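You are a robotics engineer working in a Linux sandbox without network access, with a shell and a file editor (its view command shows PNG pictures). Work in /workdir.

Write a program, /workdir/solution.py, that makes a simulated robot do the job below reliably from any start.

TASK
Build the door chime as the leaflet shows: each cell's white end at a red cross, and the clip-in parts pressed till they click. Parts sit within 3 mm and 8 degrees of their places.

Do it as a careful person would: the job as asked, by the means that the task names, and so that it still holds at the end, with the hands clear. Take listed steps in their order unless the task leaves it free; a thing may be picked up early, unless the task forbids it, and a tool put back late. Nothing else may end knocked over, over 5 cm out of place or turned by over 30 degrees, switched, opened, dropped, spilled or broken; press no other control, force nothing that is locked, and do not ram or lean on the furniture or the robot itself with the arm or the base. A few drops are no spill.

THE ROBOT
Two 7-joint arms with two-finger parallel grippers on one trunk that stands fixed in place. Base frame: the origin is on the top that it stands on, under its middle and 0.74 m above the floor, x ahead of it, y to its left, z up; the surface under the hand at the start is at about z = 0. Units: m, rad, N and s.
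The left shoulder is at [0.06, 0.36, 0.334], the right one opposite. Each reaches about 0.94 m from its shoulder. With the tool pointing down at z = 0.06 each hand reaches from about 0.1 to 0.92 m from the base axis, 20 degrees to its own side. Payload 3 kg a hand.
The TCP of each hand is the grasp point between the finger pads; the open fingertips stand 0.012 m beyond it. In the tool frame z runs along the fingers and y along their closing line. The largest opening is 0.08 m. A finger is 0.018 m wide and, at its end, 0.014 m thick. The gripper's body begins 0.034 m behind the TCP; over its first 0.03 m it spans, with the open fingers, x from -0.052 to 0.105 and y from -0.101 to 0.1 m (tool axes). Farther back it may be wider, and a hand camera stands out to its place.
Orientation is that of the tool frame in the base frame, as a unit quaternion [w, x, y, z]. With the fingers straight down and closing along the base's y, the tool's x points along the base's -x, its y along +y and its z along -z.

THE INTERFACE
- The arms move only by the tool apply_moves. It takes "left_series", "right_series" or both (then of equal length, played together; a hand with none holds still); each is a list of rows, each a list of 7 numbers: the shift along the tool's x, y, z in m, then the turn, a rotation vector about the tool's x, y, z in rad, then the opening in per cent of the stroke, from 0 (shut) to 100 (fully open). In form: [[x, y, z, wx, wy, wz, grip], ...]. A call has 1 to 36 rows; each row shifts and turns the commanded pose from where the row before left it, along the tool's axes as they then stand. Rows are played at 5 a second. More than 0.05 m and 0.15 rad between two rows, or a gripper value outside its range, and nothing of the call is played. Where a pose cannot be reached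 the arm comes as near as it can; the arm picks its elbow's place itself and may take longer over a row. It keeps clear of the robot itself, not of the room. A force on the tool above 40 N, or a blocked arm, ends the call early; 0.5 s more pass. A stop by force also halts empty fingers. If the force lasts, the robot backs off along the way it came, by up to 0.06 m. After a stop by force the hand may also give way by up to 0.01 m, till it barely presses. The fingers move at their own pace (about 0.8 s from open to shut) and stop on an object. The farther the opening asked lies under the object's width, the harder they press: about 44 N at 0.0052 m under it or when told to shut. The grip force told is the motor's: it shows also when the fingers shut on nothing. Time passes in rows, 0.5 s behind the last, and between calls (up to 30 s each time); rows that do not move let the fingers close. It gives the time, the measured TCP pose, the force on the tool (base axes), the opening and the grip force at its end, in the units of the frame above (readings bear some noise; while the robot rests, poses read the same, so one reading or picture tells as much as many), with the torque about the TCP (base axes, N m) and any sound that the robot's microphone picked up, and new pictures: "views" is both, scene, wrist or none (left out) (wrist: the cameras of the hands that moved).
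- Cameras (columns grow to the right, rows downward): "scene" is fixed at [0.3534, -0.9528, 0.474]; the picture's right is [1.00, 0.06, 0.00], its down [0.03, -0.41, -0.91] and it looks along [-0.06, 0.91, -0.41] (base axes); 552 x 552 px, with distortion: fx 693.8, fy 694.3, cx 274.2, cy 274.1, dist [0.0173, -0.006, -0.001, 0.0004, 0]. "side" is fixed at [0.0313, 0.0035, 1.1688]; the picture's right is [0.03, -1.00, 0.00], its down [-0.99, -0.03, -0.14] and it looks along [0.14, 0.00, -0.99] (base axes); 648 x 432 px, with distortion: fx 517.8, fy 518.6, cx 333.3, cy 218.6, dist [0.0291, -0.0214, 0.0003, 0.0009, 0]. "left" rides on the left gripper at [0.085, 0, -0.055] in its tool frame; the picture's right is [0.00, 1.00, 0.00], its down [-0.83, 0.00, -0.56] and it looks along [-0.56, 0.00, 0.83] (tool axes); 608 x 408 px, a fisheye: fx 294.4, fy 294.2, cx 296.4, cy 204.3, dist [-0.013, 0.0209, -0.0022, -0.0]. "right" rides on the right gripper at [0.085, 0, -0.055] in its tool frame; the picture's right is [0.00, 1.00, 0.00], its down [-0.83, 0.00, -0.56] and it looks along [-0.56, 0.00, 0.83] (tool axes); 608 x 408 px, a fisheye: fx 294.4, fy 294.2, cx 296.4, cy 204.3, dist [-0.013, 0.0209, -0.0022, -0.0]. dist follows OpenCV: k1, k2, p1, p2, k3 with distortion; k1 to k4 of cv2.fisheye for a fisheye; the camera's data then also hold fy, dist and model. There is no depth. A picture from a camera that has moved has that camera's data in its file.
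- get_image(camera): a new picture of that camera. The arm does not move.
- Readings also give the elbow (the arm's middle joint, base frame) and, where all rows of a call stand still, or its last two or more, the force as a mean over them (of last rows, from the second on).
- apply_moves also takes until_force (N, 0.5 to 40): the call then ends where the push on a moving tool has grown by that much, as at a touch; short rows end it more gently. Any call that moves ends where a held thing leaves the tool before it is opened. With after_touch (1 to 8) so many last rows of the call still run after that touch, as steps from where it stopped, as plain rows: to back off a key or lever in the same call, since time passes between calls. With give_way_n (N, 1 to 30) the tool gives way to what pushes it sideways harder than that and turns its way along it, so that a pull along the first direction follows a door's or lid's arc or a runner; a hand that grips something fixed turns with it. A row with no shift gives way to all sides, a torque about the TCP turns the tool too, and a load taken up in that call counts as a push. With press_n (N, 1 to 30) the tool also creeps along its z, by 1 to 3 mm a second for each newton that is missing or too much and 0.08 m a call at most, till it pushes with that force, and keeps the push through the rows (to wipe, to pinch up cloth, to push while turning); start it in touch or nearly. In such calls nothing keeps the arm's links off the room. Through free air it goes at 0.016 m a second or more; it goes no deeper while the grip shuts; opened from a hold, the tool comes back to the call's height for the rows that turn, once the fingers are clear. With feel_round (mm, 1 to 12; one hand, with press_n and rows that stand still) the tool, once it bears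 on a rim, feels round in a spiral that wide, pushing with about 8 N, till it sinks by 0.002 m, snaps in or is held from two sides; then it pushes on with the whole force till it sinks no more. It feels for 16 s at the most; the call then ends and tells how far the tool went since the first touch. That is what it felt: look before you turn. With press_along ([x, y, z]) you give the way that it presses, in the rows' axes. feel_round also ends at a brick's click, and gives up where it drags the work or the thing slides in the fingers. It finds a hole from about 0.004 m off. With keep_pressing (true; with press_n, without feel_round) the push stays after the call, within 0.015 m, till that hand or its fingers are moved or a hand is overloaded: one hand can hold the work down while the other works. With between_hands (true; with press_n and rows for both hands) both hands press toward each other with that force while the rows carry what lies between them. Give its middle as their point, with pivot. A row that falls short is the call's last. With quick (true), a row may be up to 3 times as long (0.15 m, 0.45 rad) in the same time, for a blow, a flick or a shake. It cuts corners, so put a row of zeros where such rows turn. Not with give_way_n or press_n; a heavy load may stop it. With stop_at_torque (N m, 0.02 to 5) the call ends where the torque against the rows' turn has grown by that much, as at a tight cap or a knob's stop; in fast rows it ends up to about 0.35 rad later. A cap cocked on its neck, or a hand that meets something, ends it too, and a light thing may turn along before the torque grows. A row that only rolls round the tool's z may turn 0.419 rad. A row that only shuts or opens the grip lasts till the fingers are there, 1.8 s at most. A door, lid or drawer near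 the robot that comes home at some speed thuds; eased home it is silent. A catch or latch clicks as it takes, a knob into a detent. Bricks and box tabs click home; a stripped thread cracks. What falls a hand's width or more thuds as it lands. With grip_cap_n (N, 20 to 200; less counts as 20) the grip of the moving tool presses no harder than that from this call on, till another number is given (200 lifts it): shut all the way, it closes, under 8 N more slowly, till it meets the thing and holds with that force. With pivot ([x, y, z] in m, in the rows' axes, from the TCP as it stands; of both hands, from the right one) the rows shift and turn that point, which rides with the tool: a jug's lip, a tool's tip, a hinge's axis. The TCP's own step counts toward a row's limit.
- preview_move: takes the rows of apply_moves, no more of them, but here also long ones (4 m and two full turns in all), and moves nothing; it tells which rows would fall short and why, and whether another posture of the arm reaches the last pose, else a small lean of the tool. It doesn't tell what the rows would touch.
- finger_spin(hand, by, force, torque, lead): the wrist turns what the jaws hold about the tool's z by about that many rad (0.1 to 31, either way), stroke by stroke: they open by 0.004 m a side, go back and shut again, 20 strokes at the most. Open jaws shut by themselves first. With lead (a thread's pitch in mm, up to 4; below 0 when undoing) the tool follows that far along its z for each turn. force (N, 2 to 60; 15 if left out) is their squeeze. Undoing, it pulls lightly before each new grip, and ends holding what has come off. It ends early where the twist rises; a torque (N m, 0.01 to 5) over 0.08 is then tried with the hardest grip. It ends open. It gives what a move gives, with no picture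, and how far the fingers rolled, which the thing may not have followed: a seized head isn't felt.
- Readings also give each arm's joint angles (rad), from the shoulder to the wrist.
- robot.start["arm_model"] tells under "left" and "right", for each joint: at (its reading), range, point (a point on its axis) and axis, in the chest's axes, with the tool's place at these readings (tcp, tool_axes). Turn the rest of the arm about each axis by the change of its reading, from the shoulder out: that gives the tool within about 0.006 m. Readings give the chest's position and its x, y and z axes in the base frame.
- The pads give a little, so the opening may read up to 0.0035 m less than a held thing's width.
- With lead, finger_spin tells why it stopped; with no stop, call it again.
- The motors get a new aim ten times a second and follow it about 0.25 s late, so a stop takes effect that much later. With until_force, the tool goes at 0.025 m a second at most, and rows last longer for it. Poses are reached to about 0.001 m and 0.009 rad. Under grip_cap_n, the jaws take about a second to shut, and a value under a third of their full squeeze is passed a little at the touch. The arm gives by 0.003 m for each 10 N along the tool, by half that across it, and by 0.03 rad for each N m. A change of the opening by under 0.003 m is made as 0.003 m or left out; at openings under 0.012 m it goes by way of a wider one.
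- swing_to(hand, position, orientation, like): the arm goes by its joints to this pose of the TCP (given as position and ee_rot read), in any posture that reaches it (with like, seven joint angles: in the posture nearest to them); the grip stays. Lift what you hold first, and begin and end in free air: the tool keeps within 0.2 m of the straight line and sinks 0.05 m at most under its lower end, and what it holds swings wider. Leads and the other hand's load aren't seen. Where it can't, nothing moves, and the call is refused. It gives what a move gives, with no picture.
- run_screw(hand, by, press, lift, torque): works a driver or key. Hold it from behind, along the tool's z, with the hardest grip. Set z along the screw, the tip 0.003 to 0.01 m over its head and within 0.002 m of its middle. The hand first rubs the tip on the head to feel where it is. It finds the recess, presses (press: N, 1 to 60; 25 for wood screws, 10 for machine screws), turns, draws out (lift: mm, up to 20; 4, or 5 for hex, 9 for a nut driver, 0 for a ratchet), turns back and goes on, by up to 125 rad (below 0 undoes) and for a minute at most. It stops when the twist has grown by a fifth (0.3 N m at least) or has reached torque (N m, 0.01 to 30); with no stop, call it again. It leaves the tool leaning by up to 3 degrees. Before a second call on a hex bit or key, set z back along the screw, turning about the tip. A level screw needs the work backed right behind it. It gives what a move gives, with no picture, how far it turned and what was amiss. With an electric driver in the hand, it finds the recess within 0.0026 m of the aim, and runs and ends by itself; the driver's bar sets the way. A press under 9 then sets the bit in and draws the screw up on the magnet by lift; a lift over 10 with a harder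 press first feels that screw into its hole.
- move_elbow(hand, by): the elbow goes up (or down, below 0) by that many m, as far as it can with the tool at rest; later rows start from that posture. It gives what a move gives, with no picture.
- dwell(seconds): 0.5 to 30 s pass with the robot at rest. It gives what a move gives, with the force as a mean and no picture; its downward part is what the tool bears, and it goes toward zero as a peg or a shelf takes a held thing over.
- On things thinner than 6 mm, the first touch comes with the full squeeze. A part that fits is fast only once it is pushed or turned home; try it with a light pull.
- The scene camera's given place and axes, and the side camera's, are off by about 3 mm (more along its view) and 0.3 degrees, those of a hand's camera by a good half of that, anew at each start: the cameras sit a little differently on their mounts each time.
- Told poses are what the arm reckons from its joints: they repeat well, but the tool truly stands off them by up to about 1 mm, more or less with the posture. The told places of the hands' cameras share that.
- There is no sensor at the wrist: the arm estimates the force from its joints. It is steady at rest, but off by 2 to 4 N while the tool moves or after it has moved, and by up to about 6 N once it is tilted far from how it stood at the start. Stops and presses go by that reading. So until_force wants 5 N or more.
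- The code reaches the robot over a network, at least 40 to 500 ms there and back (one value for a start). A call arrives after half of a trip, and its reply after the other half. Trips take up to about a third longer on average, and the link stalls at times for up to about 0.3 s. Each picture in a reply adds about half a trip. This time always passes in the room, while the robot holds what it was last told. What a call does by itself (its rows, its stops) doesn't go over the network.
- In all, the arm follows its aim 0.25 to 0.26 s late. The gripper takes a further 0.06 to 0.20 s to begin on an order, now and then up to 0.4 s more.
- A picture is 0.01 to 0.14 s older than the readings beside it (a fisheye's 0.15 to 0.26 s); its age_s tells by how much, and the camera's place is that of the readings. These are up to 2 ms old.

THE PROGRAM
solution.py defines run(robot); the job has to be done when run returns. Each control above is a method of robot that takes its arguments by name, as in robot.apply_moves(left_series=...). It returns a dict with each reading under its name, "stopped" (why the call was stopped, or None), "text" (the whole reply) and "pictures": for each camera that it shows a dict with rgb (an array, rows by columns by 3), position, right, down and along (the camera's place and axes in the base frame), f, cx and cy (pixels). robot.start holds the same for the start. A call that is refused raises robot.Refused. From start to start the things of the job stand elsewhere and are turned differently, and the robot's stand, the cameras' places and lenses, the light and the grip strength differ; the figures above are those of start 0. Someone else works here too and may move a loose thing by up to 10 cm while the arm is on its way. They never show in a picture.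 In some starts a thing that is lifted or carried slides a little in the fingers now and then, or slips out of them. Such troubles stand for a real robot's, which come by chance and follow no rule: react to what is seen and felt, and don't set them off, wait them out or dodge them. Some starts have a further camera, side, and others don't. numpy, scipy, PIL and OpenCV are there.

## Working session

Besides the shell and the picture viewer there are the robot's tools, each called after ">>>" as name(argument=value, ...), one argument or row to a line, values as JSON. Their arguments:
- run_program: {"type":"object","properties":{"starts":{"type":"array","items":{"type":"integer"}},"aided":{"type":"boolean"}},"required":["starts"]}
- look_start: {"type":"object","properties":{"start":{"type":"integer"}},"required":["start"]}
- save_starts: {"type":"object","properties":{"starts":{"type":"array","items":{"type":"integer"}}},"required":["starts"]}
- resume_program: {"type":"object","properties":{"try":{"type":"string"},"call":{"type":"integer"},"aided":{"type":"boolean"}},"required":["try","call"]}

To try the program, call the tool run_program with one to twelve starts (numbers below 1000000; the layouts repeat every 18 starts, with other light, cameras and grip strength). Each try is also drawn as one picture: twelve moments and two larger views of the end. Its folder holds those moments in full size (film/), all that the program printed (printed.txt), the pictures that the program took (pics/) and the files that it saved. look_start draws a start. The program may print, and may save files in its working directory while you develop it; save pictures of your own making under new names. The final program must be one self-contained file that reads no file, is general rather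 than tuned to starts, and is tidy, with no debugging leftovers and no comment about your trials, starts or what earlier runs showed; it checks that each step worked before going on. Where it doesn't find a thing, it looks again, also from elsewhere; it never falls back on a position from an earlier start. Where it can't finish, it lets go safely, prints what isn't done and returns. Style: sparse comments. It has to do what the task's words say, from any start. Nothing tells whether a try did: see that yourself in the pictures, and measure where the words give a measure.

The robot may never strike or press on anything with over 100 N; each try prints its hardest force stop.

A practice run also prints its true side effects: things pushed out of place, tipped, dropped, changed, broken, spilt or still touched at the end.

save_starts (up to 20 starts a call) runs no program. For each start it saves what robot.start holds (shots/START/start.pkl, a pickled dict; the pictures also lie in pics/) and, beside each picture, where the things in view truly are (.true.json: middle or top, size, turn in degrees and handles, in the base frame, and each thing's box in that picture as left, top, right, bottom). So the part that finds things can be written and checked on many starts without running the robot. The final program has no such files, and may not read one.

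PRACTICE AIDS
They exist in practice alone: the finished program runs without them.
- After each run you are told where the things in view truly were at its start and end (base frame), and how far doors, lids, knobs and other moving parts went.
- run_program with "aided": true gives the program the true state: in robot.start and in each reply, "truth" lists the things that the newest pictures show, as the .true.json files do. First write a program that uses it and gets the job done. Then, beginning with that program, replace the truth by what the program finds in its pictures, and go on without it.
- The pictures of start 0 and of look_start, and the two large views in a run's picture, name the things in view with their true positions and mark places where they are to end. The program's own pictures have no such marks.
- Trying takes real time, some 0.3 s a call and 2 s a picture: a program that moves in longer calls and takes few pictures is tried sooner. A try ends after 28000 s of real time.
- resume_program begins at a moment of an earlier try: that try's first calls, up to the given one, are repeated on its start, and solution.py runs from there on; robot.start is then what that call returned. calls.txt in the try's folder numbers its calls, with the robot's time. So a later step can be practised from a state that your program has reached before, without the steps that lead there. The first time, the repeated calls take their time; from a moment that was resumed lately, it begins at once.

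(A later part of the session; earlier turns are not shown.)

```bash
cd /workdir; cat src/f_move.py src/g_grips.py
```

```text
# ---------------------------------------------------------------- moving an arm

SLACK = 0.07
HOME = np.array([0, -0.45, 0, -2.35, 0, 1.9, 0])


class Trouble(Exception):
    """A step did not go as planned."""


def line(start, end, step=0.015, turn=0.07, extra_roll=0.0, bulge=(0, 0, 0), ease=False):
    """Poses from start (left out) to end; the roll about the tool's z may go the long way round."""
    *_, z, w = Rotation.from_matrix(start[:3, :3].T @ end[:3, :3]).as_quat(canonical=True)
    roll = 2 * np.arctan2(z, w) + extra_roll
    lean = Rotation.from_matrix(start[:3, :3].T @ end[:3, :3] @ rot(-roll * EZ)).as_rotvec()
    shift = end[:3, 3] - start[:3, 3]
    length = max((np.linalg.norm(shift) + 4 * np.linalg.norm(bulge)) / step, np.hypot(np.linalg.norm(lean), roll) / turn)
    count = int(length * (1.6 if ease else 1)) + 1
    shares = np.arange(1, count + 1) / count
    if ease:
        shares = (1 - np.cos(np.pi * shares)) / 2
    poses = np.tile(np.eye(4), (count, 1, 1))
    poses[:, :3, :3] = start[:3, :3] @ rot(np.outer(shares, lean)) @ rot(np.outer(shares, roll * EZ))
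    poses[:, :3, 3] = start[:3, 3] + np.outer(shares, shift) + np.outer(4 * shares * (1 - shares), bulge)
    return poses


def trace(room, starts, poses, hand, jump=0.3):
    """Follows the poses from each posture, as the robot's controller does; tells how many poses each one gets through."""
    chain, angles, path = room.chain, starts, []
    for pose in poses:
        angles = chain.follow(angles, pose)
        path.append(angles)
    path = np.stack(path, 1)
    slack = np.minimum(SLACK, chain.slack(starts) - 0.01)[:, None]
    least = np.minimum(0, room.arm_gaps(starts, hand) - MM)[:, None].repeat(len(poses), 1)
    fine = (chain.slack(path) > slack) & (np.abs(np.diff(path, axis=1, prepend=starts[:, None])).max(2) < jump) & (path[..., 3] < -0.7)
    fine = np.logical_and.accumulate(fine, 1)
    if fine.any():
        fine[fine] = room.arm_gaps(path[fine], hand) > least[fine]
    return path, np.logical_and.accumulate(fine, 1).sum(1)


def entries(room, goal, rise, hand, near=HOME):
    """Postures above the goal, by at least the rise, from which the arm can go straight down to it."""
    chain = room.chain
    angles = chain.postures(goal)
    angles = angles[chain.slack(angles) > SLACK + 0.05]
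    if len(angles):
        gaps = room.arm_gaps(angles, hand)
        costs = (np.abs(angles - near) + np.abs(angles - HOME) * [1, 0, 2, 0, 1, 0, 0.3]).sum(1)
        costs -= 8 * np.minimum(chain.slack(angles), 0.3) + 80 * np.minimum(gaps, 0.04)
        angles = angles[gaps > 0.004][np.argsort(costs[gaps > 0.004])[:48:3]]
    if not len(angles):
        return []
    poses = line(goal, shifted(goal, (rise + 0.09) * EZ))
    poses = poses[:np.argmin(np.r_[room.tool_gaps(poses, hand) > 0, False])]
    needed = max(np.sum(poses[:, 2, 3] < goal[2, 3] + rise), 1)
    if len(poses) < max(needed, 1):
        return []
    path, counts = trace(room, angles, poses, hand, 0.15)
    return [postures[count - 1] for postures, count in zip(path, counts) if count >= needed]


def joint_route(room, start, goals, hand, load, random):
    """Postures to swing through, found by growing trees from both ends."""
    chain = room.chain
    tightest = room.tool_gaps(chain.links(np.array([start, goals[0]]))[:, 7], load).min()
    margin = min(0.03, 0.8 * tightest, tightest - 2 * MM)
    least = min(0, room.arm_gaps(start[None], hand)[0] - 2 * MM)

    def free(first, second):
        path = np.linspace(first, second, int(np.abs(second - first).max() / 0.05) + 2)
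        return room.arm_gaps(path, hand).min() > least and room.tool_gaps(chain.links(path)[:, 7], load).min() > margin

    for goal in goals[:4]:
        if free(start, goal):
            return [goal]
    trees = [[[start]], [[goal] for goal in goals[:4]]]
    for attempt in range(600):
        side = attempt % 2
        branch = trees[side][int(random.random() ** 2 * len(trees[side]))]
        aim = np.where(random.random(7) < 0.5, HOME, trees[1 - side][0][0]) + random.normal(0, 0.4, 7)
        via = np.clip(branch[-1] + random.uniform(0, 0.7, 7) * (aim - branch[-1]), chain.low + 0.2, chain.high - 0.2)
        if not free(branch[-1], via):
            continue
        trees[side].append(branch + [via])
        for other in sorted(trees[1 - side], key=lambda other: np.abs(other[-1] - via).max())[:2]:
            if free(via, other[-1]):
                route = branch + [via] + other[::-1]
                return (route[::-1] if side else route)[1:]
    return None


class Arm:
    """One arm: its readings, its camera, and moves that keep clear of a room."""

    def __init__(self, robot, side):
        self.robot, self.side = robot, side
        self.chain = Chain(side, robot.start["arm_model"][side])
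        self.mount = CAMERA
        self.parking = np.array([0.9 if side == "left" else -0.9, -0.45, 0, -2.2, 0, 1.75, 0])
        self.opening, self.held = 0.08, None
        self.random = np.random.default_rng(0)
        self.take(robot.start)

    def take(self, reply):
        def reading(name):
            return np.array(reply[f"{self.side}_{name}"], float)
        self.pose = frame(reading("position"), Rotation.from_quat(np.roll(reading("ee_rot"), -1)).as_matrix())
        self.angles, self.width = self.chain.angles(reading("joint angles")), float(reading("width"))
        return reply

    def parked(self):
        return gap(self.pose, self.chain.links(self.parking)[7])[0] < 0.03

    def strain(self, places):
        return np.abs(np.linalg.norm(places[..., :2] - self.chain.base[:2, 3], axis=-1) - 0.43)

    def boxes(self):
        """The hand, and the hand with what it holds."""
        hand = hand_boxes(max(self.width, self.opening))
        return hand, hand + Boxes.around(self.held.kind.shape.bounds, self.held.in_hand) if self.held else hand

    def play(self, poses, look=False, **options):
        """Takes the tool through the poses, and stops where the robot stops it; look: with a picture at the end."""
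        rows, last = [], self.pose
        for pose in list(poses) + look * [poses[-1]]:
            rows.append([*step_between(np.eye(4), inverse(last) @ pose).round(6).tolist(), float(np.clip(self.opening / 0.08, 0, 1)) * 100])
            last = pose
        for first in range(0, len(rows), 36):
            views = "wrist" if look and first + 36 >= len(rows) else "none"
            try:
                reply = self.take(self.robot.apply_moves(**{f"{self.side}_series": rows[first:first + 36]}, views=views, **options))
            except self.robot.Refused as refusal:
                raise Trouble(f"the {self.side} arm cannot make that move: {refusal}") from None
            if reply["stopped"]:
                break
        return reply

    def glide(self, poses, look=False, **options):
        reply = self.play(poses, look, **options)
        if reply["stopped"]:
            raise Trouble(f"the {self.side} arm stopped: {reply['stopped']}")
        return self.view(reply) if look else None

    def view(self, reply):
        return View(reply["pictures"][self.side], self.pose, self.width, self.mount)

    def rise(self, height, opening=None, look=False):
        """Goes straight up, after the fingers have gone to that opening."""
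        poses = list(line(self.pose, shifted(self.pose, height * EZ), 0.03, ease=True))
        if opening is not None:
            self.opening, poses = opening, [self.pose] + poses
        return self.glide(poses, look)

    def draw_back(self):
        """Goes up and then toward the shoulder, away from whatever stands at the back of the table."""
        high = shifted(self.pose, max(0.36 - self.pose[2, 3], 0) * EZ)
        inward = (self.chain.base[:3, 3] - high[:3, 3]) * [1, 1, 0]
        back = shifted(high, inward * np.clip((0.46 - high[0, 3]) / inward[0], 0, 1))
        self.glide([*line(self.pose, high, 0.03), *line(high, back, 0.04)])

    def swing(self, angles, stride=0.9):
        for posture in np.linspace(self.angles, angles, int(np.abs(angles - self.angles).max() / stride) + 2)[1:]:
            tool = self.chain.links(posture)[7]
            try:
                reply = self.take(self.robot.swing_to(
                    hand=self.side, position=tool[:3, 3].tolist(), like=self.chain.readings(posture),
                    orientation=np.roll(Rotation.from_matrix(tool[:3, :3]).as_quat(), 1).tolist()))
            except self.robot.Refused:
                return stride > 0.3 and self.swing(angles, stride / 2)
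            if reply["stopped"]:
                raise Trouble(f"the {self.side} arm stopped: {reply['stopped']}")
        return True

    def straight_way(self, room, hover, goal):
        """Poses that lead to the hover without a change of posture, and leave the way down to the goal open."""
        hand, load = self.boxes()
        margin = min(0.015, 0.8 * room.tool_gaps(np.array([self.pose, hover]), load).min())
        outward = unit(((self.pose[:3, 3] + hover[:3, 3]) / 2 - self.chain.base[:3, 3]) * [1, 1, 0])
        for step, up, out in ((0.045, 0, 0), (0.02, 0, 0), (0.045, 0.04, 0), (0.045, 0.1, 0.04), (0.045, 0.05, 0.12)):
            for extra_roll in (0, 2 * np.pi, -2 * np.pi):
                poses = line(self.pose, hover, step, 3.1 * step, extra_roll, up * EZ + out * outward, ease=True)
                if len(poses) > 68 or room.tool_gaps(poses, load).min() <= margin:
                    continue
                whole = np.concatenate([poses, line(hover, goal)])
                if trace(room, self.angles[None], whole, hand)[1][0] == len(whole):
                    return poses
        return None

    def headroom(self, room, height):
        """How much of that height the tool can go straight up."""
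        hand, load = self.boxes()
        upward = line(self.pose, shifted(self.pose, height * EZ))
        clear = room.tool_gaps(upward, load) > min(0, room.tool_gaps(self.pose[None], load)[0] - MM)
        return height * min(trace(room, self.angles[None], upward, hand)[1][0], np.argmin(np.r_[clear, False])) / len(upward)

    def swing_clear(self, room, goals):
        """Lifts the tool and swings to one of the postures; where the robot refuses that, it goes by way of a higher one."""
        for level in (0.19, 0.3, 0.4):
            height = self.headroom(room, np.clip(level - self.pose[2, 3], 0, 0.15))
            if height > 0.02:
                self.rise(height)
            route = joint_route(room, self.angles, goals, *self.boxes(), self.random) if goals else None
            if route and all(self.swing(posture) for posture in route):
                return
        raise Trouble(f"no way for the {self.side} arm")

    def travel(self, room, goal, rise=0.0):
        """Goes to a pose the rise above the goal, in a posture from which the goal can be reached; gives the view there."""
        hover = shifted(goal, rise * EZ)
        for _ in range(4):
            way = self.straight_way(room, hover, goal)
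            if way is None:
                self.swing_clear(room, entries(room, goal, rise, self.boxes()[0], self.angles))
                continue
            view = self.glide(way[::-2][::-1], look=True, quick=True)
            if np.dot(gap(self.pose, hover), (1, 0.2)) < 0.012:
                return view
        raise Trouble(f"no way for the {self.side} arm")

    def lower(self, goal, force=7.0, slowly=0.0):
        """Goes over the goal and down to it, the last stretch slowly, unless it meets something; tells whether it heard a click."""
        height = self.pose[2, 3] - goal[2, 3]
        over, low = (shifted(goal, min(rest, height) * EZ) for rest in (max(height - 0.01, slowly), slowly))
        stretches = [(self.pose, over, 0.005), (over, low, 0.005), (low, goal, 0.0017)]
        poses = [pose for start, end, step in stretches if max(gap(start, end)) > 1e-5 for pose in line(start, end, step, 0.03)]
        reply = self.play(poses or [goal], until_force=force)
        if self.held and "left the tool" in str(reply["stopped"]):
            raise Trouble(f"the {self.held.kind.name} has slipped out of the fingers")
        return any(sound in str(reply.get("heard")) for sound in ("snap", "click"))


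# ---------------------------------------------------------------- ways to hold a part

AXES = [sign * axis for axis in np.eye(3) for sign in (1, -1)]
PAD = np.stack(np.meshgrid(np.linspace(-8, 8, 7), 0, np.linspace(-4, 11.5, 11)), -1).reshape(-1, 3) * MM
SKEWS = sorted(itertools.product((0, 20, -20, 35, -35, 52, -52), (0, 15, -15, 30, -30), (0, 9, -9, 18, -18)),
               key=lambda skew: np.abs(skew) @ (0.3, 1, 2.5))


class Grip:
    """A pose of the tool in a part's frame, the part's width there, and how far to open for it.

    shut: that pose once the pads have turned the part square to themselves."""

    def __init__(self, kind, pose, across, opening):
        self.pose, self.width, self.opening = pose, 2 * kind.body @ np.abs(across), min(opening, 0.08)
        squaring = Rotation.align_vectors([across], [pose[:3, 1]])[0].as_matrix()
        offset = squaring @ (pose[:3, 3] - kind.centre)
        self.shut = frame(kind.centre + offset - across * (offset @ across), squaring @ pose[:3, :3])


def up_axis(pose):
    return max(AXES, key=lambda axis: pose[2, :3] @ axis)


def tool_axes(closing, back):
    return np.c_[np.cross(back, closing), closing, -back]


def best_hold(kind, across, axes, ups, play):
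    """The grip with these tool axes that has the most pad on the part and keeps the hand off the table under each up axis."""
    half, slant = kind.body @ np.abs(across), across @ axes[:, 1]
    width = 2 * half / slant + 0.018 * abs(across @ axes[:, 0]) + 0.008 * abs(across @ axes[:, 2])
    steps = np.stack(np.meshgrid(np.arange(-14, 15, 1.5), 0, np.arange(-30, 5)), -1).reshape(-1, 3) * MM @ axes.T
    steps -= np.outer((steps + 0.008 * axes[:, 2]) @ across / slant, axes[:, 1])
    hand = hand_boxes(min(width + play, 0.08))
    for up in ups:
        steps = steps[(kind.centre + steps) @ up + hand.lowest(axes.T @ up).min() > (kind.shape.corners @ up).min() + 1.8 * MM]
    pads = steps[:, None] + PAD @ axes.T
    faces = np.array([pads + ((side * half - pads @ across) / slant)[..., None] * axes[:, 1] for side in (1, -1)])
    overlap = np.all(np.abs(faces) <= kind.body + 1e-6, (0, 3)).mean(1)
    own = Boxes.around(kind.shape.bounds)
    for index in np.argsort(4 * np.linalg.norm(steps, axis=1) - overlap):
        if overlap[index] < 0.2 or width > 0.074:
            break
        pose = frame(kind.centre + steps[index], axes)
        if hand_boxes(width + 6 * MM).carried(pose[None]).gaps(own).min() > 1.4 * MM:
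            return Grip(kind, pose, across, width + play)
    return None


@functools.cache
def turning_grips(kind, up, new_up):
    """Grips that pick a part up with one axis up and put it down with another; the tool leans between the two."""
    up, new_up = np.array(up), np.array(new_up)
    grips = [best_hold(kind, across, tool_axes(across, np.cos(lean) * up + np.sin(lean) * new_up), (up, new_up), 0.012)
             for lean in np.radians([35, 55, 45]) for across in AXES if abs(up @ new_up) + abs(across @ up) + abs(across @ new_up) < 0.5]
    return [grip for grip in grips if grip]


@functools.cache
def shifting_grips(kind, up, skew):
    """Grips that only move a part; skew: the tool's lean, and how far it is turned and tipped against the part's sides."""
    up, (lean, turn, tip) = np.array(up), np.radians(skew)
    grips = [best_hold(kind, across, rot(turn * up) @ rot(tip * np.cross(across, up)) @ rot(lean * across) @ tool_axes(across, up), (up,), 0.009)
             for across in AXES if abs(across @ up) < 0.5]
    return [grip for grip in grips if grip]


def table_grips(kind, up, new_up):
    if up @ new_up < 0.5:
        return turning_grips(kind, tuple(up), tuple(new_up))
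    return (grip for skew in SKEWS for grip in shifting_grips(kind, tuple(up), skew))


@functools.cache
def turns_needed(kind, up, limit=2):
    """How many quarter turns stand a part up; 9 if there is no way."""
    if up[2] > 0.5:
        return 0
    if limit == 0 or kind.body @ np.abs(up) > 0.05:
        return 9
    return min([1 + turns_needed(kind, tuple(axis), limit - 1) for axis in AXES if turning_grips(kind, up, tuple(axis))] + [9])


@functools.cache
def seat_grips(kind):
    """Grips from straight above for putting a part in. A bar is taken so that one end lies under the camera."""
    across, width = np.eye(3)[kind.seat_axis], 2 * kind.body[kind.seat_axis]
    asides = (0, 3 * MM, -3 * MM) if kind is MOUNT else (kind.body[0] - 0.075,) if kind in BARS else (0,)
    return [Grip(kind, frame(kind.seat_height * EZ, tool_axes(sign * across, EZ)) @ frame(aside * EX), sign * across, width + 0.012)
            for aside in asides for sign in (1, -1)]
```

```bash
cd /workdir; cat src/h_bench.py src/i_plan.py
```

```text
# ---------------------------------------------------------------- what is where

class Part:
    """A loose part. checked: seen from close by; sigma: how its pose may vary; in_hand: its pose in the holding tool's frame."""

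    def __init__(self, kind, pose, sigma=ON_TABLE):
        self.kind, self.pose, self.sigma = kind, pose, sigma
        self.checked, self.in_hand, self.setbacks = False, None, 0

    @property
    def centre(self):
        return apply(self.pose, self.kind.centre)

    def distance(self, place):
        return bulk_box(self.kind.shape, self.pose).distances(place[None]).min()


def bulk_box(shape, pose, margin=0.0):
    return Boxes.around([(shape.corners.min(0), shape.corners.max(0))], pose, margin)


def leaflet_boxes(pose):
    """The leaflet's sloping front, its back, and the wall behind the table; before it is found, wherever these may be."""
    if pose is None:
        return Boxes.around([((0.42, -2, 0), (1.5, 2, 0.27)), ((0.69, -2, 0), (1.5, 2, 2))])
    slope = pose @ frame(axes=rot(np.arctan2(265, 145) * EX))
    return (Boxes.around([((-0.21, 0, -0.05), (0.21, 0.302, 0))], slope)
            + Boxes.around([((-0.21, 0.06, 0), (0.21, 0.195, 0.1)), ((-0.21, 0.1, 0), (0.21, 0.195, 0.17))], pose)
            + Boxes.around([((0.11, -2, 0), (0.5, 2, 2))], frame(apply(pose, (0, 0.0965, 0)))))


def holder_boxes(part):
    """The tray under a cell, or the rack under a bar."""
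    if part.kind is CELL:
        return Boxes.around([((-0.045, -0.02, -TRAY_FLOOR), (0.045, 0.02, 0.006))], part.pose)
    return Boxes.around([((x - 0.009, -0.027, -RACK_FLOOR), (x + 0.009, 0.027, 0.007)) for x in (0.05, -0.05)], part.pose)


class Bench:
    """All that is known about the things on the table."""

    def __init__(self, robot):
        self.arms = [Arm(robot, side) for side in ("left", "right")]
        self.plate = self.leaflet = self.free = self.last_aim = None
        self.last_seen = {}
        self.loose, self.seated, self.holders = [], [], []
        self.clutter = [Boxes.around([((0.1, -2, 0), (1.5, 2, 0.06))])]

    def built(self):
        return [] if self.plate is None else [(PLATE, self.plate)] + [(kind.shape, self.plate @ seat) for kind, seat in self.seated]

    def scene(self, without=None):
        """The (shape, pose) of each known thing."""
        things = self.built() + [(part.kind.shape, part.pose) for part in self.loose if part is not without]
        things += [(arm.held.kind.shape, arm.pose @ arm.held.in_hand) for arm in self.arms if arm.held and arm.held is not without]
        return things + ([] if self.leaflet is None else [(LEAFLET, self.leaflet)])

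    def room(self, arm, without=None, parked=False):
        detail = bulk = sum(self.holders + self.clutter, Boxes.around([]))
        things = [(shape, pose, 0.0) for shape, pose in self.built()]
        things += [(part.kind.shape, part.pose, (1 if part.checked else 3) * MM) for part in self.loose if part is not without]
        for shape, pose, margin in things:
            detail, bulk = detail + Boxes.around(shape.bounds, pose, margin), bulk + bulk_box(shape, pose, margin)
        other = self.other(arm)
        return Room(arm.chain, detail, bulk, leaflet_boxes(self.leaflet), other.chain.links(other.parking if parked else other.angles))

    def other(self, arm):
        return self.arms[1 - self.arms.index(arm)]

    def arms_for(self, place):
        """The arms, the one that works more easily at that place first."""
        return sorted(self.arms, key=lambda arm: arm.strain(place) + 0.08 * arm.parked())

    def spots(self, room, near):
        """Free places on the table at which to put a part down, the handiest first."""
        clearance = room.bulk.distances(self.free + 0.02 * EZ).min(1)
        strain = np.min([arm.strain(self.free) for arm in self.arms], 0)
        costs = 0.4 * np.linalg.norm(self.free - near, axis=1) + strain - 3 * np.minimum(clearance, 0.13)
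        spots = []
        for index in np.argsort(costs):
            if clearance[index] > 0.06 and len(spots) < 6 and all(np.linalg.norm(self.free[index] - spot) > 0.12 for spot in spots):
                spots.append(self.free[index])
        return spots

    def missing(self):
        """The kinds of which fewer parts are known than the chime has."""
        known = [part.kind for part in self.loose + [arm.held for arm in self.arms if arm.held]] + [kind for kind, _ in self.seated]
        return [kind for kind, count in KIT.items() if known.count(kind) < count]

    def clearances(self, places, parts=()):
        """How far places on the table are from the robot, the leaflet, the plate and those parts; 0 if out of reach."""
        boxes = TRUNK + leaflet_boxes(self.leaflet) + bulk_box(PLATE, self.plate)
        boxes = sum([bulk_box(part.kind.shape, part.pose) for part in parts], boxes)
        near = (np.linalg.norm(places - self.plate[:3, 3], axis=-1) < 0.8) & (places[..., 0] > 0.03)
        clearances = np.zeros(near.shape)
        for box in range(len(boxes.centres)):
            distances = boxes[[box]].distances(places[near] * [1, 1, 0] + 0.01 * EZ)[:, 0]
            clearances[near] = np.minimum(clearances[near], distances) if box else distances
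        return clearances

    def chart_table(self, views):
        """Finds the parts, what holds them, the other things that stand about, and the free places."""
        self.clutter = []
        self.notice_bars(views)
        self.notice(views)
        self.holders = [holder_boxes(part) for part in self.loose if part.kind in (CELL, *BARS)]
        chart = table_chart()
        wood, shown = bare(views, chart.points, [(LEAFLET, self.leaflet)])
        self.clutter = find_clutter(chart, shown & ~wood & (self.clearances(chart.points, self.loose) > 0.015))
        free = chart.morph(chart.morph(wood, cv2.MORPH_CLOSE, 0.024), cv2.MORPH_ERODE, 0.1)
        free &= (np.linalg.norm(chart.points - self.plate[:3, 3], axis=-1) < 0.62) & (chart.points[..., 0] > 0.1)
        self.free = chart.points[::10, ::10][free[::10, ::10]]

    def notice_bars(self, views):
        for kind in set(BARS) & set(self.missing()):
            chart = table_chart(RACK_FLOOR + 2 * kind.body[2])
            allowed = (self.clearances(chart.points) > 0.02) & (np.linalg.norm(chart.points - self.plate[:3, 3], axis=-1) < 0.65)
            pose, score = find_bar(views, kind, chart, np.arange(0, 180, 1.5), [(LEAFLET, self.leaflet)], allowed)
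            if score > 0.35:
                self.loose.append(Part(kind, pose))

    def gone(self, view, part):
        points = apply(part.pose, part.kind.centre + part.kind.body * (np.indices((5, 5, 5)).reshape(3, -1).T - 2) / 3)
        sights, pixels = points - view.pose[:3, 3], view.project(points)
        depth, behind, _ = view.render(unit(sights), self.scene(part))
        seen = view.covers(pixels) & (behind != UNKNOWN) & (depth > np.linalg.norm(sights, axis=1))
        columns, rows = np.round(pixels[seen]).astype(int).T
        return seen.mean() > 0.7 and np.linalg.norm(sights[0]) < 0.45 and np.mean(view.paints[rows, columns] == part.kind.paint) < 0.04

    def supports(self, kind, place):
        """The heights at which a part may lie there, each with how level it then lies."""
        foot = place[None] * [1, 1, 0]
        if bulk_box(PLATE, self.plate).distances(foot).min() == 0:
            return [(floor, ASKEW) for floor in (2 * MM, PLATE_TOP + 3 * MM, PLATE_TOP + 15 * MM, PLATE_TOP + 30 * MM)]
        in_tray = kind is CELL and (not self.holders or any(holder.distances(foot).min() == 0 for holder in self.holders))
        return [(TRAY_FLOOR * in_tray, ON_TABLE), (4 * MM, ASKEW)]

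    def recognise(self, views, paint, place, without=None):
        """The sighting of a part of that paint which explains the views best, or None."""
        sightings = []
        for kind in [kind for kind in KIT if kind.paint == paint]:
            for floor, sigma in self.supports(kind, place):
                if not any(sighting.kind is kind and sighting.quality > 0.7 for sighting in sightings):
                    sight = place - views[-1].pose[:3, 3]
                    sighting = identify(views, kind, place + sight * (floor + 0.015 - place[2]) / sight[2], self.scene(without), floor, sigma)
                    sightings += [sighting] if sighting and sighting.good() else []
        return max(sightings, key=lambda sighting: sighting.worth, default=None)

    def notice(self, views, anything=False):
        """Forgets the parts that the views show to be gone, and adds those that they show anew: the missing ones, or any."""
        def wanted():
            return [kind for kind in (KIT if anything else self.missing()) if kind not in BARS]
        self.loose = [part for part in self.loose if part.kind in BARS or not any(self.gone(view, part) for view in views)]
        hints, tried = [], []
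        for view in views if wanted() else []:
            expected = view.expected(self.scene())
            hints += [(distance, place, kind.paint, view) for kind in wanted() for distance, place in blobs(view, kind, expected)]
        for distance, place, paint, view in sorted(hints, key=lambda hint: (hint[2] == GREY, hint[0])):
            taken = [TRUNK] + [bulk_box(part.kind.shape, part.pose, 7 * MM) for part in self.loose if paint in (part.kind.paint, GREY)]
            taken += self.clutter if distance > 0.25 else []
            if (paint not in [kind.paint for kind in wanted()] or np.linalg.norm(place - self.plate[:3, 3]) > 0.7
                    or any(boxes.distances(place[None]).min() < 5 * MM for boxes in taken)
                    or any(seen is view and np.linalg.norm(place - other) < 0.01 for other, seen in tried)):
                continue
            tried.append((place, view))
            sighting = self.recognise([view], paint, place)
            if sighting:
                self.loose.append(Part(sighting.kind, sighting.pose, sighting.sigma))


# ---------------------------------------------------------------- planning a part's way to its place

RISE = 0.05
YAWS = np.arange(0, 360, 30) * DEG


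class Move:
    """One pick and one put: the arm, its grip, and the part's pose afterwards (seat: that pose on the plate)."""

    def __init__(self, arm, grip, pose, seat=None):
        self.arm, self.grip, self.pose, self.seat = arm, grip, pose, seat


class Planner:
    """Finds moves for a part. shunned: (arm, tool pose) pairs that are not to be used."""

    def __init__(self, bench, part, shunned=()):
        self.bench, self.part, self.kind, self.shunned = bench, part, part.kind, shunned
        self.rooms = {arm: bench.room(arm, part, parked=True) for arm in bench.arms}
        self.reached, self.planned, self.last_moves = {}, {}, []
        self.spots = bench.spots(self.rooms[bench.arms[0]], part.centre)

    def reaches(self, arm, tool, opening, margin=1.5 * MM):
        room, hand = self.rooms[arm], hand_boxes(opening)
        key = (arm.side, tool.round(4).tobytes(), opening)
        if hand.carried(tool[None]).gaps(room.detail).min() < margin:
            return False
        if any(arm is other and np.dot(gap(tool, pose), (1, 0.05)) < 0.01 for other, pose in self.shunned):
            return False
        if key not in self.reached:
            self.reached[key] = len(self.reached) < 1500 and len(entries(room, tool, RISE, hand)) > 0
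        return self.reached[key]

    def seatings(self, place):
        """The ways to hold the part in its seat; where the hand has no room for that, it goes in a little tipped."""
        plate = self.bench.plate
        for tips in ((0,), (6, -6, 9, -9)):
            moves = [Move(arm, grip, plate @ seat, seat) for tip in tips for grip in seat_grips(self.kind)
                     for arm in self.bench.arms_for(plate[:3, 3])
                     for seat in [place @ twin @ frame(axes=rot(tip * DEG * EX)) for twin in self.kind.twins]
                     if self.reaches(arm, shifted(plate @ seat @ grip.pose, self.kind.let_go * EZ), grip.width + 4 * MM, 0.5 * MM)]
            if moves:
                break
        return moves

    def first_move(self, pose, spare):
        """spare: how many moves may come before the seating."""
        key = (pose.round(4).tobytes(), spare)
        if key not in self.planned:
            last = (move for move in self.last_moves if pose[2, 2] > 0.95 and self.reaches(move.arm, pose @ move.grip.pose, move.grip.opening))
            ups = [up for up in sorted(AXES, key=lambda up: turns_needed(self.kind, tuple(up))) if turns_needed(self.kind, tuple(up)) < spare]
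            staged = (move for up in ups for move in self.stagings(pose, up) if self.first_move(move.pose, spare - 1))
            self.planned[key] = next(itertools.chain(last, staged), None)
        return self.planned[key]

    def stagings(self, pose, new_up):
        """Moves to a free spot on the table that leave the part with that axis up."""
        picks = ((arm, grip) for grip in table_grips(self.kind, up_axis(pose), new_up) for arm in self.bench.arms_for(pose[:3, 3])
                 if self.reaches(arm, pose @ grip.pose, grip.opening))
        for arm, grip in itertools.islice(picks, 3):
            for target in self.puts(arm, pose @ grip.pose, grip.shut, grip.opening, new_up):
                yield Move(arm, grip, target)

    def puts(self, arm, tool, hold, opening, up):
        """Poses on the table at which the arm can put the part down; hold: the tool's pose in the part's frame."""
        for spot in self.spots:
            for target in sorted([self.kind.resting(up, yaw, spot) for yaw in YAWS], key=lambda target: gap(tool, target @ hold)[1]):
                if self.reaches(arm, target @ hold, opening, 8 * MM):
                    yield target

    def toward(self, place):
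        """The first of the fewest moves that stand the part up and bring it to that place on the plate, or None."""
        self.last_moves = self.seatings(place)
        least = turns_needed(self.kind, tuple(up_axis(self.part.pose)))
        spares = range(least, min(least + 3, 5)) if self.last_moves else ()
        return next(filter(None, (self.first_move(self.part.pose, spare) for spare in spares)), None)

    def aside(self):
        """A move that only takes the part out of the way, or None."""
        return next(self.stagings(self.part.pose, up_axis(self.part.pose)), None)
```

```bash
cd /workdir; cat src/j_work.py
```

```text
# ---------------------------------------------------------------- looking about

CLOSE = ((0.16, 0), (0.2, 25), (0.2, -20), (0.22, 50), (0.28, 0), (0.3, 30), (0.3, 55), (0.3, -20), (0.42, 20))
WIDE = ((0.3, 25), (0.3, 0), (0.3, 55), (0.42, 20), (0.45, 0), (0.4, -10))
OVERVIEW = ((0.57, 0.47, 0.46, 10), (0.28, 0.47, 0.41, 34), (0.28, 0.15, 0.41, 34), (0.57, 0.15, 0.46, 10))
NEARLY_STILL = (3 * MM, 3 * MM, 0.5 * MM, FIXED, FIXED, 0.02)


def aimed(point, distance, lean, yaw):
    """The tool's pose at which its camera looks at a point from that distance."""
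    axes = yawed(yaw, rot(lean * DEG * EY) @ DOWN)
    return frame(point - axes @ (CAMERA[:3, 3] + distance * CAMERA[:3, 2]), axes)


def heading(tool):
    return np.arctan2(-tool[0, 1], tool[1, 1])


def levelled(kind, pose, like):
    """The pose, lying as flat and as high as the other one."""
    up = up_axis(like)
    axes = Rotation.align_vectors([like[:3, :3] @ up], [pose[:3, :3] @ up])[0].as_matrix() @ pose[:3, :3]
    return frame(np.r_[apply(pose, kind.centre)[:2], apply(like, kind.centre)[2]] - axes @ kind.centre, axes)


class Scout(Bench):
    """Takes the cameras about and keeps the bench up to date."""

    def park(self, arm):
        if not arm.parked():
            arm.swing_clear(self.room(arm), [arm.parking])

    def go(self, arm, goal, rise=0.0):
        self.park(self.other(arm))
        return arm.travel(self.room(arm), goal, rise)

    def look(self, point, stances=CLOSE, unlike=(), arms=None):
        """A view of a point from one of the stances (distance, lean), from another side than the given views."""
        hand = hand_boxes(0.08)
        for (distance, lean), arm in itertools.product(stances, arms or self.arms_for(point)):
            room, away = self.room(arm, parked=True), point - arm.chain.base[:3, 3]
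            handy = np.arctan2(away[1], away[0]) if arm.parked() else heading(arm.pose)
            for turn in np.radians([0, 30, -30, 60, -60, 90, -90, 135, -135, 180]):
                tool = aimed(point, distance, lean, handy + turn)
                if (all(gap(tool, view.tool)[1] > 1.0 for view in unlike) and room.tool_gaps(tool[None], hand)[0] > 0.02
                        and entries(room, tool, 0.0, hand)):
                    arm.opening = 0.08
                    return self.go(arm, tool)
        raise Trouble("no camera can be brought there")

    def overview(self, arm, shift):
        """Views of this arm's half of the table from high up."""
        views, side = [], np.sign(arm.chain.base[1, 3])
        for x, y, distance, lean in OVERVIEW:
            with contextlib.suppress(Trouble):
                views.append(self.go(arm, aimed(np.array([x, side * y, 0]) + shift, distance, lean, 0)))
        return views

    def survey(self):
        for arm in self.arms:
            arm.draw_back()
        taken = {arm: [] for arm in self.arms[::-1]}
        for shift in ((0, 0, 0), (-0.04, 0.12, 0), (-0.04, -0.12, 0)):
            for arm in taken:
                taken[arm] += self.overview(arm, shift)
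            views = sum(taken.values(), [])
            self.plate, self.leaflet = (find_plate(views), find_leaflet(views)) if views else (None, None)
            if self.plate is not None and self.leaflet is not None:
                break
        else:
            raise Trouble("the back plate or the leaflet is not to be seen")
        for arm in self.arms:
            self.tune(arm)
            for view in taken[arm]:
                view.mount = arm.mount
        leaflet = find_leaflet(views)
        self.leaflet = self.leaflet if leaflet is None else leaflet
        self.chart_table(views)

    def tune(self, arm):
        """Finds how the camera really sits on this hand."""
        views = []
        for _ in range(3):
            with contextlib.suppress(Trouble):
                views.append(self.look(self.plate[:3, 3], ((0.2, 0), (0.24, 15), (0.28, 0), (0.3, 30)), views, [arm]))
        if len(views) > 1:
            arm.mount, self.plate = calibrate(views, self.plate, self.scene()[1:])

    def follow_plate(self, view, without=None):
        """The plate lies loose on its mat, so it is measured anew."""
        for reaches, sigma in (((5, 3, 2), NEARLY_STILL), ((24, 12, 6, 3, 2), ON_TABLE)):
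            pose, quality = fit([view], PLATE, self.plate, self.scene(without)[1:], sigma, reaches)
            note('plate', step_between(self.plate, pose), quality)
            if quality > 0.45:
                self.plate = frame((*pose[:2, 3], PLATE_TOP), yawed(np.arctan2(pose[1, 0], pose[0, 0])))
                return
        raise Trouble("the back plate is not where it was")

    def search(self, kind, near):
        """Looks for a part: round where it was last seen, then at unknown small things, then all over the table."""
        ring = [near + 0.13 * np.array([np.cos(angle), np.sin(angle), 0]) for angle in YAWS[::4]]
        looks = [(near, WIDE), (near, CLOSE)] + [(place, WIDE) for place in ring]
        looks += [(boxes.centres[0] * [1, 1, 0], CLOSE) for boxes in self.clutter if boxes.halves.max() < 0.06 and self.clearances(boxes.centres)[0] > 0]
        looks += [(self.plate[:3, 3] + (x, y, 0), WIDE) for y in (0, 0.28, 0.52, -0.28, -0.52) for x in (-0.13, 0.08, 0.3)]
        views = []
        for place, stances in looks:
            with contextlib.suppress(Trouble):
                views.append(self.look(place, stances, views[-1:] if stances is CLOSE else ()))
                self.notice(views[-1:])
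                self.notice_bars(views[-1:])
            if kind not in self.missing():
                return
        raise Trouble(f"no {kind.name} is to be seen")

    def locate(self, view, part):
        """Measures a part that lies about where it was seen last; tells whether it is there."""
        kind = part.kind
        if kind in BARS:
            chart = Chart(part.pose @ frame(2 * kind.centre), 0.125, 0.25 * MM)
            pose, quality = find_bar([view], kind, chart, np.arange(-3, 3.1, 0.25), self.scene(part), np.abs(chart.offsets[..., 1]) < 0.016)
            found = quality > 0.3
        else:
            pose, quality = fit([view], kind.shape, part.pose, self.scene(part), part.sigma, (8, 4, 2))
            found = quality > 0.5
        note('locate', step_between(part.pose, pose), quality)
        if found:
            part.pose = pose
        return found

    def inspect(self, part):
        """Makes sure how a part lies, or forgets it."""
        views, place = [], part.centre
        while len(views) < 3 and not part.checked and part in self.loose:
            views.append(self.look(place, CLOSE[1:] if part.kind in BARS else CLOSE, views))
            if part.kind in BARS:
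                part.checked = self.locate(views[-1], part)
                continue
            self.notice(views[-1:])
            sighting = self.recognise(views, part.kind.paint, place, part) if part in self.loose else None
            note('inspect', part.kind.name, sighting and (sighting.kind.name, up_axis(sighting.pose), sighting.quality, sighting.match, sighting.lead, sighting.sigma is ASKEW))
            if sighting:
                part.kind, part.pose, part.sigma = sighting.kind, sighting.pose, sighting.sigma
                part.checked = len(views) == 3 or (sighting.lead > 0.04 and len(views) > (sighting.sigma is ASKEW))
        if part.checked:
            self.clutter = [boxes for boxes in self.clutter if boxes.distances(part.centre[None]).min() > 0]
        else:
            self.loose = [other for other in self.loose if other is not part]
            self.last_seen[part.kind] = place
            raise Trouble(f"the {part.kind.name} is not where it was")


# ---------------------------------------------------------------- the work

IN_FINGERS = (2 * MM, 0.5 * MM, FIXED, FIXED, FIXED, 0.004)
PUSHES = (15, 26, 37)
ON_RIM = 4.5 * MM
RETRIES = np.array([(0, 0, 0), (0, 0, 0), (1.3, 1.3, 0), (-1.3, -1.3, 0), (1.3, -1.3, 0), (-1.3, 1.3, 0)]) * MM


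class Builder(Scout):
    """Picks, puts and presses."""

    def pick(self, arm, part, grip, exactly=False):
        arm.opening, planned = grip.opening, part.pose
        self.last_aim = (arm, planned @ grip.pose)
        view = self.go(arm, planned @ grip.pose, RISE)
        part.checked = False
        if not self.locate(view, part) or np.dot(gap(planned, part.pose), (1, 0.04)) > 8 * MM:
            raise Trouble(f"the {part.kind.name} is not where it was")
        goal = part.pose @ grip.pose
        arm.lower(goal)
        note('at part', step_between(goal, arm.pose))
        if gap(arm.pose, goal)[0] > 2.5 * MM:
            raise Trouble(f"the fingers met something on their way to the {part.kind.name}")
        arm.opening = 0.0
        view = arm.glide([arm.pose], look=exactly)
        note('width', arm.width - grip.width)
        if not max(grip.width - 4 * MM, 0.5 * MM) < arm.width < grip.width + 1.5 * MM:
            arm.rise(RISE, grip.opening)
            raise Trouble(f"the fingers did not get the {part.kind.name}")
        self.loose.remove(part)
        arm.held, part.in_hand = part, inverse(grip.shut)
        if exactly:
            self.measure_hold(arm, view)
        arm.rise(RISE)

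    def measure_hold(self, arm, view):
        """Measures where the part sits between the pads; tells how far that is from where it was taken to be."""
        part = arm.held
        pose = view.tool @ part.in_hand
        if part.kind in BARS:
            beyond = bar_end(view, part.kind, pose)
            found, quality = shifted(pose, (beyond or 0.0) * view.tool[:3, 0]), float(beyond is not None)
        else:
            found, quality = fit([view], part.kind.shape, pose, self.scene(part), IN_FINGERS, (8, 4, 2), view.tool[:3, :3])
        note('hold', step_between(part.in_hand, inverse(view.tool) @ found), quality)
        if quality < 0.4:
            return np.inf
        part.in_hand = inverse(view.tool) @ found
        return gap(pose, found)[0]

    def let_go(self, arm, opening, look=False):
        part, arm.held = arm.held, None
        part.pose = arm.pose @ part.in_hand
        self.loose.append(part)
        return arm.rise(RISE, opening, look)

    def carry(self, arm, pose):
        """Brings the held part over a pose, and gives the view there."""
        self.last_aim = (arm, pose @ inverse(arm.held.in_hand))
        return self.go(arm, self.last_aim[1], RISE)

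    def put(self, arm, pose, opening):
        part = arm.held
        self.carry(arm, pose)
        goal = pose @ inverse(part.in_hand)
        arm.lower(goal)
        note('put', step_between(goal, arm.pose))
        if arm.pose[2, 3] - goal[2, 3] > 12 * MM:
            raise Trouble(f"the {part.kind.name} met something on its way down")
        as_planned = arm.pose[2, 3] - goal[2, 3] < 3 * MM
        self.let_go(arm, opening)
        part.pose, part.sigma, part.checked = levelled(part.kind, part.pose, pose), ON_TABLE, as_planned

    def push(self, arm, kind, home, forces=PUSHES):
        """Pushes down ever harder till the part clicks, is down, or proves to be on the rim.

        home: the tool's pose once all is in. Tells whether it clicked, and how far above home the tool is."""
        for force in forces:
            clicked = arm.lower(shifted(home, -force / 2500 * EZ), force, force / 2500 + 7 * MM)
            height = arm.pose[2, 3] - home[2, 3]
            note('push', force, step_between(home, arm.pose), clicked)
            if clicked or height > ON_RIM or height < (-3 if kind.clips else 1.2) * MM:
                break
        return clicked, height

    def insert(self, arm, move):
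        """Takes the held part down into its seat; tells whether it is home."""
        part, kind = arm.held, arm.held.kind
        view = self.carry(arm, shifted(move.pose, kind.let_go * EZ))
        for offset in RETRIES:
            if self.measure_hold(arm, view) > (0.5 + 0.5 * part.setbacks) * MM and kind not in BARS:
                raise Trouble(f"the {kind.name} has slid in the fingers")
            self.follow_plate(view)
            home = self.plate @ frame(offset) @ move.seat @ inverse(part.in_hand)
            if kind.let_go:
                arm.lower(shifted(home, kind.let_go * EZ), 7, 6 * MM)
                note('bar down', step_between(home, arm.pose))
                if arm.pose[2, 3] - home[2, 3] < kind.let_go + 2.5 * MM:
                    return False
            else:
                clicked, height = self.push(arm, kind, home, PUSHES[:1] if move.seat[2, 2] < 0.999 else PUSHES)
                if clicked or height < ON_RIM:
                    return clicked or (not kind.clips and abs(height) < 1.2 * MM)
            view = arm.rise(0.02, look=True)
        raise Trouble(f"the {kind.name} does not go into its place")

    def press(self, kind, seat):
        """Presses a part with shut fingers; tells whether it is home."""
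        tools = [seat @ frame((kind.top + FINGERTIP) * EZ, yawed(yaw, DOWN)) for yaw in YAWS[::3]]
        options = [(arm, tool) for arm in self.arms_for(self.plate[:3, 3]) for tool in sorted(tools, key=lambda tool: gap(arm.pose, self.plate @ tool)[1])]
        for arm, tool in options:
            room, touch = self.room(arm, parked=True), shifted(self.plate @ tool, 3 * MM * EZ)
            if room.tool_gaps(touch[None], hand_boxes(0.0))[0] > 0.5 * MM and entries(room, touch, 0.03, hand_boxes(0.0)):
                arm.opening = 0.0
                self.follow_plate(self.go(arm, touch, 0.03))
                clicked, height = self.push(arm, kind, self.plate @ tool)
                arm.rise(RISE)
                return clicked or abs(height) < 2.5 * MM
        raise Trouble(f"no hand gets to the top of the {kind.name}")

    def settle(self, part, place, home=False):
        """Counts a part that stands in its seat as fitted, once it is pressed home."""
        seat = min((place @ twin for twin in part.kind.twins), key=lambda seat: gap(self.plate @ seat, part.pose)[1])
        self.loose.remove(part)
        self.seated.append((part.kind, seat))
        try:
            if not home and not self.press(part.kind, seat):
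                raise Trouble(f"the {part.kind.name} is not home")
        except Trouble:
            self.seated.pop()
            self.loose.append(part)
            part.sigma, part.checked = ASKEW, False
            raise

    def in_seat(self, part, place):
        pose = self.plate @ place
        return np.linalg.norm(part.centre - apply(pose, part.kind.centre)) < 3 * MM and turn_between(part.kind, pose, part.pose) < 8 * DEG

    def set_down(self, arm):
        """Puts what the hand holds on the table; if that can't be done well, as gently as it can."""
        part, opening = arm.held, min(arm.width + 0.012, 0.08)
        now = arm.pose @ part.in_hand
        places = Planner(self, part).puts(arm, arm.pose, inverse(part.in_hand), opening, up_axis(now))
        for pose in itertools.chain([part.pose] * (part.sigma is ON_TABLE), itertools.islice(places, 0, 30, 12)):
            with contextlib.suppress(Trouble):
                return self.put(arm, pose, opening)
            if not self.still_holds(arm):
                return None
            arm.rise(arm.headroom(self.room(arm), RISE))
        spot = self.spots(self.room(arm), now[:3, 3])[0]
        with contextlib.suppress(Trouble):
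            low = arm.boxes()[1].carried(arm.pose[None]).lowest().min()
            self.go(arm, shifted(arm.pose, (spot - now[:3, 3]) * [1, 1, 0] + (3 * MM - low) * EZ), RISE)
        arm.lower(shifted(arm.pose, -arm.boxes()[1].carried(arm.pose[None]).lowest().min() * EZ))
        return self.let_go(arm, opening)

    def still_holds(self, arm):
        if arm.held and arm.width < (0.1 if arm.held.kind in BARS else 5) * MM:
            self.last_seen[arm.held.kind], arm.held = arm.pose[:3, 3] * [1, 1, 0], None
        return arm.held is not None

    def free_hands(self):
        """After a trouble: gets each hand off whatever it touches, and empties it."""
        for arm in self.arms:
            if not arm.parked() or arm.held:
                arm.play([arm.pose])
                self.still_holds(arm)
                if arm.pose[2, 3] < 0.09:
                    arm.rise(RISE)
                if self.still_holds(arm):
                    part = arm.held
                    self.set_down(arm)
                    part.checked = False

    def make_room(self, part, place):
        """Takes another part that lies close to that place out of the way."""
        for other in sorted(self.loose, key=lambda other: other.distance(place)):
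            if other is not part and other.kind not in BARS and other.distance(place) < 0.1:
                self.inspect(other)
                planner = Planner(self, other)
                planner.spots = [spot for spot in planner.spots if np.linalg.norm(spot - place) > 0.16]
                move = planner.aside()
                if move:
                    self.pick(move.arm, other, move.grip)
                    return self.put(move.arm, move.pose, move.grip.opening)
        raise Trouble(f"no way to bring the {part.kind.name} to its place")

    def choose(self, kind, place):
        """The handiest part of that kind, or one that may have been taken for another; failing that, it searches."""
        def candidates():
            return [part for part in self.loose if part.kind is kind or (part.kind.paint == kind.paint and not part.checked)]
        if not candidates() or (kind in self.missing() and kind in self.last_seen):
            self.search(kind, self.last_seen.pop(kind, self.plate[:3, 3]))
        return min(candidates(), key=lambda part: (
            part.kind is not kind, not self.in_seat(part, place), part.setbacks // 3, not part.checked,
            min(arm.strain(part.centre) + 0.3 * arm.parked() for arm in self.arms)))

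    def advance(self, kind, place, shunned):
        """Makes one move toward a step of the leaflet; tells whether the step is done."""
        part = self.choose(kind, place)
        part.setbacks += 1
        self.inspect(part)
        if part.kind is not kind:
            return False
        if self.in_seat(part, place):
            self.settle(part, place)
            return True
        for avoided in [shunned, ()][not shunned:]:
            planner = Planner(self, part, avoided)
            move = planner.toward(place)
            if move:
                break
        else:
            self.make_room(part, part.centre if planner.last_moves else (self.plate @ place)[:3, 3])
            return False
        note('move', kind.name, move.arm.side, part.centre, up_axis(part.pose), '->', move.pose[:3, 3], up_axis(move.pose), move.seat is not None)
        self.pick(move.arm, part, move.grip, exactly=move.seat is not None)
        if move.seat is None:
            self.put(move.arm, move.pose, move.grip.opening)
        else:
            home = self.insert(move.arm, move)
            self.let_go(move.arm, move.grip.width + 4 * MM)
            self.settle(part, place, home)
        part.setbacks -= 1
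        return move.seat is not None

    def install(self, kind, place):
        shunned, troubles = [], 0
        for _ in range(24):
            self.last_aim = None
            try:
                if self.advance(kind, place, shunned):
                    return
            except Trouble as trouble:
                print(f"{trouble}; trying again")
                troubles += 1
                if troubles > 8:
                    raise
                shunned += [self.last_aim] if self.last_aim else []
                with contextlib.suppress(Trouble):
                    self.free_hands()
                    if self.last_aim and kind not in self.missing():
                        self.notice([self.look(self.last_aim[1][:3, 3] * [1, 1, 0], WIDE)], anything=True)
        raise Trouble(f"the {kind.name} does not get to its place")

    def withdraw(self):
        with contextlib.suppress(Trouble):
            self.free_hands()
        for arm in self.arms:
            with contextlib.suppress(Trouble):
                self.park(arm)


def run(robot):
    builder = Builder(robot)
    try:
        builder.survey()
        for kind, place in STEPS:
            builder.install(kind, place)
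        print("The door chime is built.")
    except Trouble as trouble:
        left = ", ".join(kind.name for kind, _ in STEPS[len(builder.seated):])
        print(f"Stopped, as {trouble}. Not fitted: {left}.")
    builder.withdraw()
```

```bash
cd /workdir; ls runs/017_*/noway*; ls /tmp/fk/*/noway* | wc -l; cat dev.py; cat lg.sh; cat show.py; cat picks.py
```

```text
runs/017_start36/noway0224.pkl
runs/017_start36/noway0501.pkl
runs/017_start36/noway0847.pkl
runs/017_start36/noway0875.pkl
runs/017_start36/noway1023.pkl
runs/017_start37/noway0480.pkl
runs/017_start37/noway1030.pkl
runs/017_start38/noway0803.pkl
runs/017_start38/noway0839.pkl
runs/017_start38/noway0875.pkl
runs/017_start38/noway1132.pkl
runs/017_start38/noway1133.pkl
runs/017_start38/noway1153.pkl
runs/017_start38/noway1177.pkl
runs/017_start38/noway1200.pkl
runs/017_start38/noway1221.pkl
runs/017_start38/noway1365.pkl
runs/017_start39/noway0151.pkl
runs/017_start39/noway0246.pkl
runs/017_start39/noway1210.pkl
runs/017_start39/noway1243.pkl
runs/017_start39/noway1275.pkl
runs/017_start39/noway1340.pkl
runs/017_start39/noway1386.pkl
runs/017_start39/noway1433.pkl
runs/017_start39/noway1468.pkl
12
import glob,os,pickle,sys
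_g={}
def load_src(parts='abcdefghijkl'):
    code=''.join(open(f).read() for f in sorted(glob.glob('/workdir/src/*.py')) if os.path.basename(f)[0] in parts)
    open('/tmp/S.py','w').write(code)
    sys.path.insert(0,'/tmp'); sys.dont_write_bytecode=True
    import S; return S
S=load_src()
globals().update({k:v for k,v in vars(S).items() if not k.startswith('__')})
def pic(f):
    d=pickle.load(open(f,'rb')); return list(d['pictures'].values())[0]
def save(f,im): cv2.imwrite(f,np.ascontiguousarray(np.clip(im,0,255).astype(np.uint8)[...,::-1]))
def draw(view,items,k=3,centre=None,size=(200,150),gamma=0.8,raw=False):
    """items: (outline,pose)"""
    if centre is None: x0,y0,size=0,0,view.image.shape[1::-1]
    else: x0,y0=int(centre[0]-size[0]/2),int(centre[1]-size[1]/2)
    M=np.array([[k,0,-x0*k+(k-1)/2],[0,k,-y0*k+(k-1)/2]],float)
    im=cv2.warpAffine(view.image,M,(int(size[0]*k),int(size[1]*k)),flags=cv2.INTER_CUBIC)
    im=(255*(np.clip(im,0,255)/255)**gamma).astype(np.uint8)
    for o,pose in items:
        p=view.project(apply(pose,o.points))@M[:,:2].T+M[:,2]
        ok=np.ones(len(p),bool) if raw else (np.abs(o.misfit(pose))<1)&(o.strength>0.2)
        for q,g in zip(p,ok): cv2.circle(im,(int(q[0]*16),int(q[1]*16)),14,(0,255,255) if g else (255,0,255),-1,cv2.LINE_AA,4)
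    return im
def grid(ims,n):
    ims=list(ims)
    while len(ims)%n: ims.append(ims[0]*0)
    return np.vstack([np.hstack(ims[i:i+n]) for i in range(0,len(ims),n)])
np.set_printoptions(precision=2,suppress=True,linewidth=160)
def loadv(f):
    d=pickle.load(open(f,'rb')); v=View.__new__(View); v.image=d['image'].astype(np.float32)
    for k in ('focal','centre','dist','tool','mount'): setattr(v,k,d[k])
    v.hand=hand_shape(d['width']); v.d=d; return v
KINDS={k.name:k for k in KIT}
def scene_of(v,skip=None):
    d=v.d; L=[(PLATE,d['plate'])]+[(KINDS[n].shape,d['plate']@s) for n,s in d['seated']]+[(KINDS[n].shape,p) for i,(n,p) in enumerate(d['loose']) if i!=skip]
    return L
def overlay(v,shape,poses,others,k=4,size=(130,110)):
    c=v.project(apply(poses[0],shape.middle)); out=[draw(v,[],k,c,size,0.6)]
    for p in poses:
        o=Outline(v,shape,p,others,3.0); o.search(p,2); out.append(draw(v,[(o,p)],k,c,size,0.6))
    return out
def mm(s): return '[%s | %s]'%(' '.join('%5.1f'%x for x in s[:3]*1e3),' '.join('%5.1f'%x for x in s[3:]/DEG))
#!/bin/bash
sed -e 's/stop: stopped in row \([0-9]*\) ([a-z]* hand): the force on the tool changed[^|]*|/touch r\1/' -e 's/ heard: None |//' -e 's/ real [0-9]* cpu [0-9]*//' "$1" | awk '/\[v[0-9]+\]/{v=$2" "substr($3,1,1); next} {print $0 (v?"   "v:""); v=""}' | cut -c1-${W:-175}
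from dev import *
import sys
ims=[]
for f in sys.argv[2:]:
    v=loadv(f'runs/{sys.argv[1]}/v{int(f):03d}.pkl'); im=draw(v,[],1,gamma=0.9); cv2.putText(im,f,(5,25),0,.8,(0,255,255),2); ims.append(im)
save('v/a.png',grid(ims,3))
from dev import *
import re,glob
def picks(runs):
    """(run, kind, locate view, grip view, [plate views]) of each seat pick"""
    out=[]
    for r in runs:
        cur=None; last=None
        for l in open(r+'/log.txt'):
            m=re.search(r'\[v(\d+)\]',l)
            if m: last=int(m.group(1)); continue
            w=l.split()
            if len(w)<2: continue
            if w[1]=='move':
                name=re.search(r'move (.*) (left|right)',l).group(1); cur=dict(run=r,kind=KINDS[name],loc=None,grip=None,plate=[],push=[]) if w[-1]=='True' else None
                if cur: out.append(cur)
            elif cur is None: continue
            elif w[1]=='locate' and cur['loc'] is None: cur['loc']=last
            elif w[1]=='hold':
                if cur['grip'] is None: cur['grip']=last
                else: cur['plate'].append(last)
            elif w[1]=='push' and w[2]=='15': cur['push'].append(float(w[5]))
            elif w[1]=='PRINT': cur=None
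    return [p for p in out if p['grip'] is not None]
def V(p,i): return loadv(f"{p['run']}/v{i:03d}.pkl")
def setup(p):
    k=p['kind']; a,g=V(p,p['loc']),V(p,p['grip'])
    near=lambda v:min((i for i,(n,q) in enumerate(v.d['loose']) if n==k.name),key=lambda i:np.linalg.norm(v.d['loose'][i][1][:2,3]-v.tool[:2,3]))
    i=near(a); return k,a,g,g.d['loose'][near(g)][1],scene_of(a,i)
```

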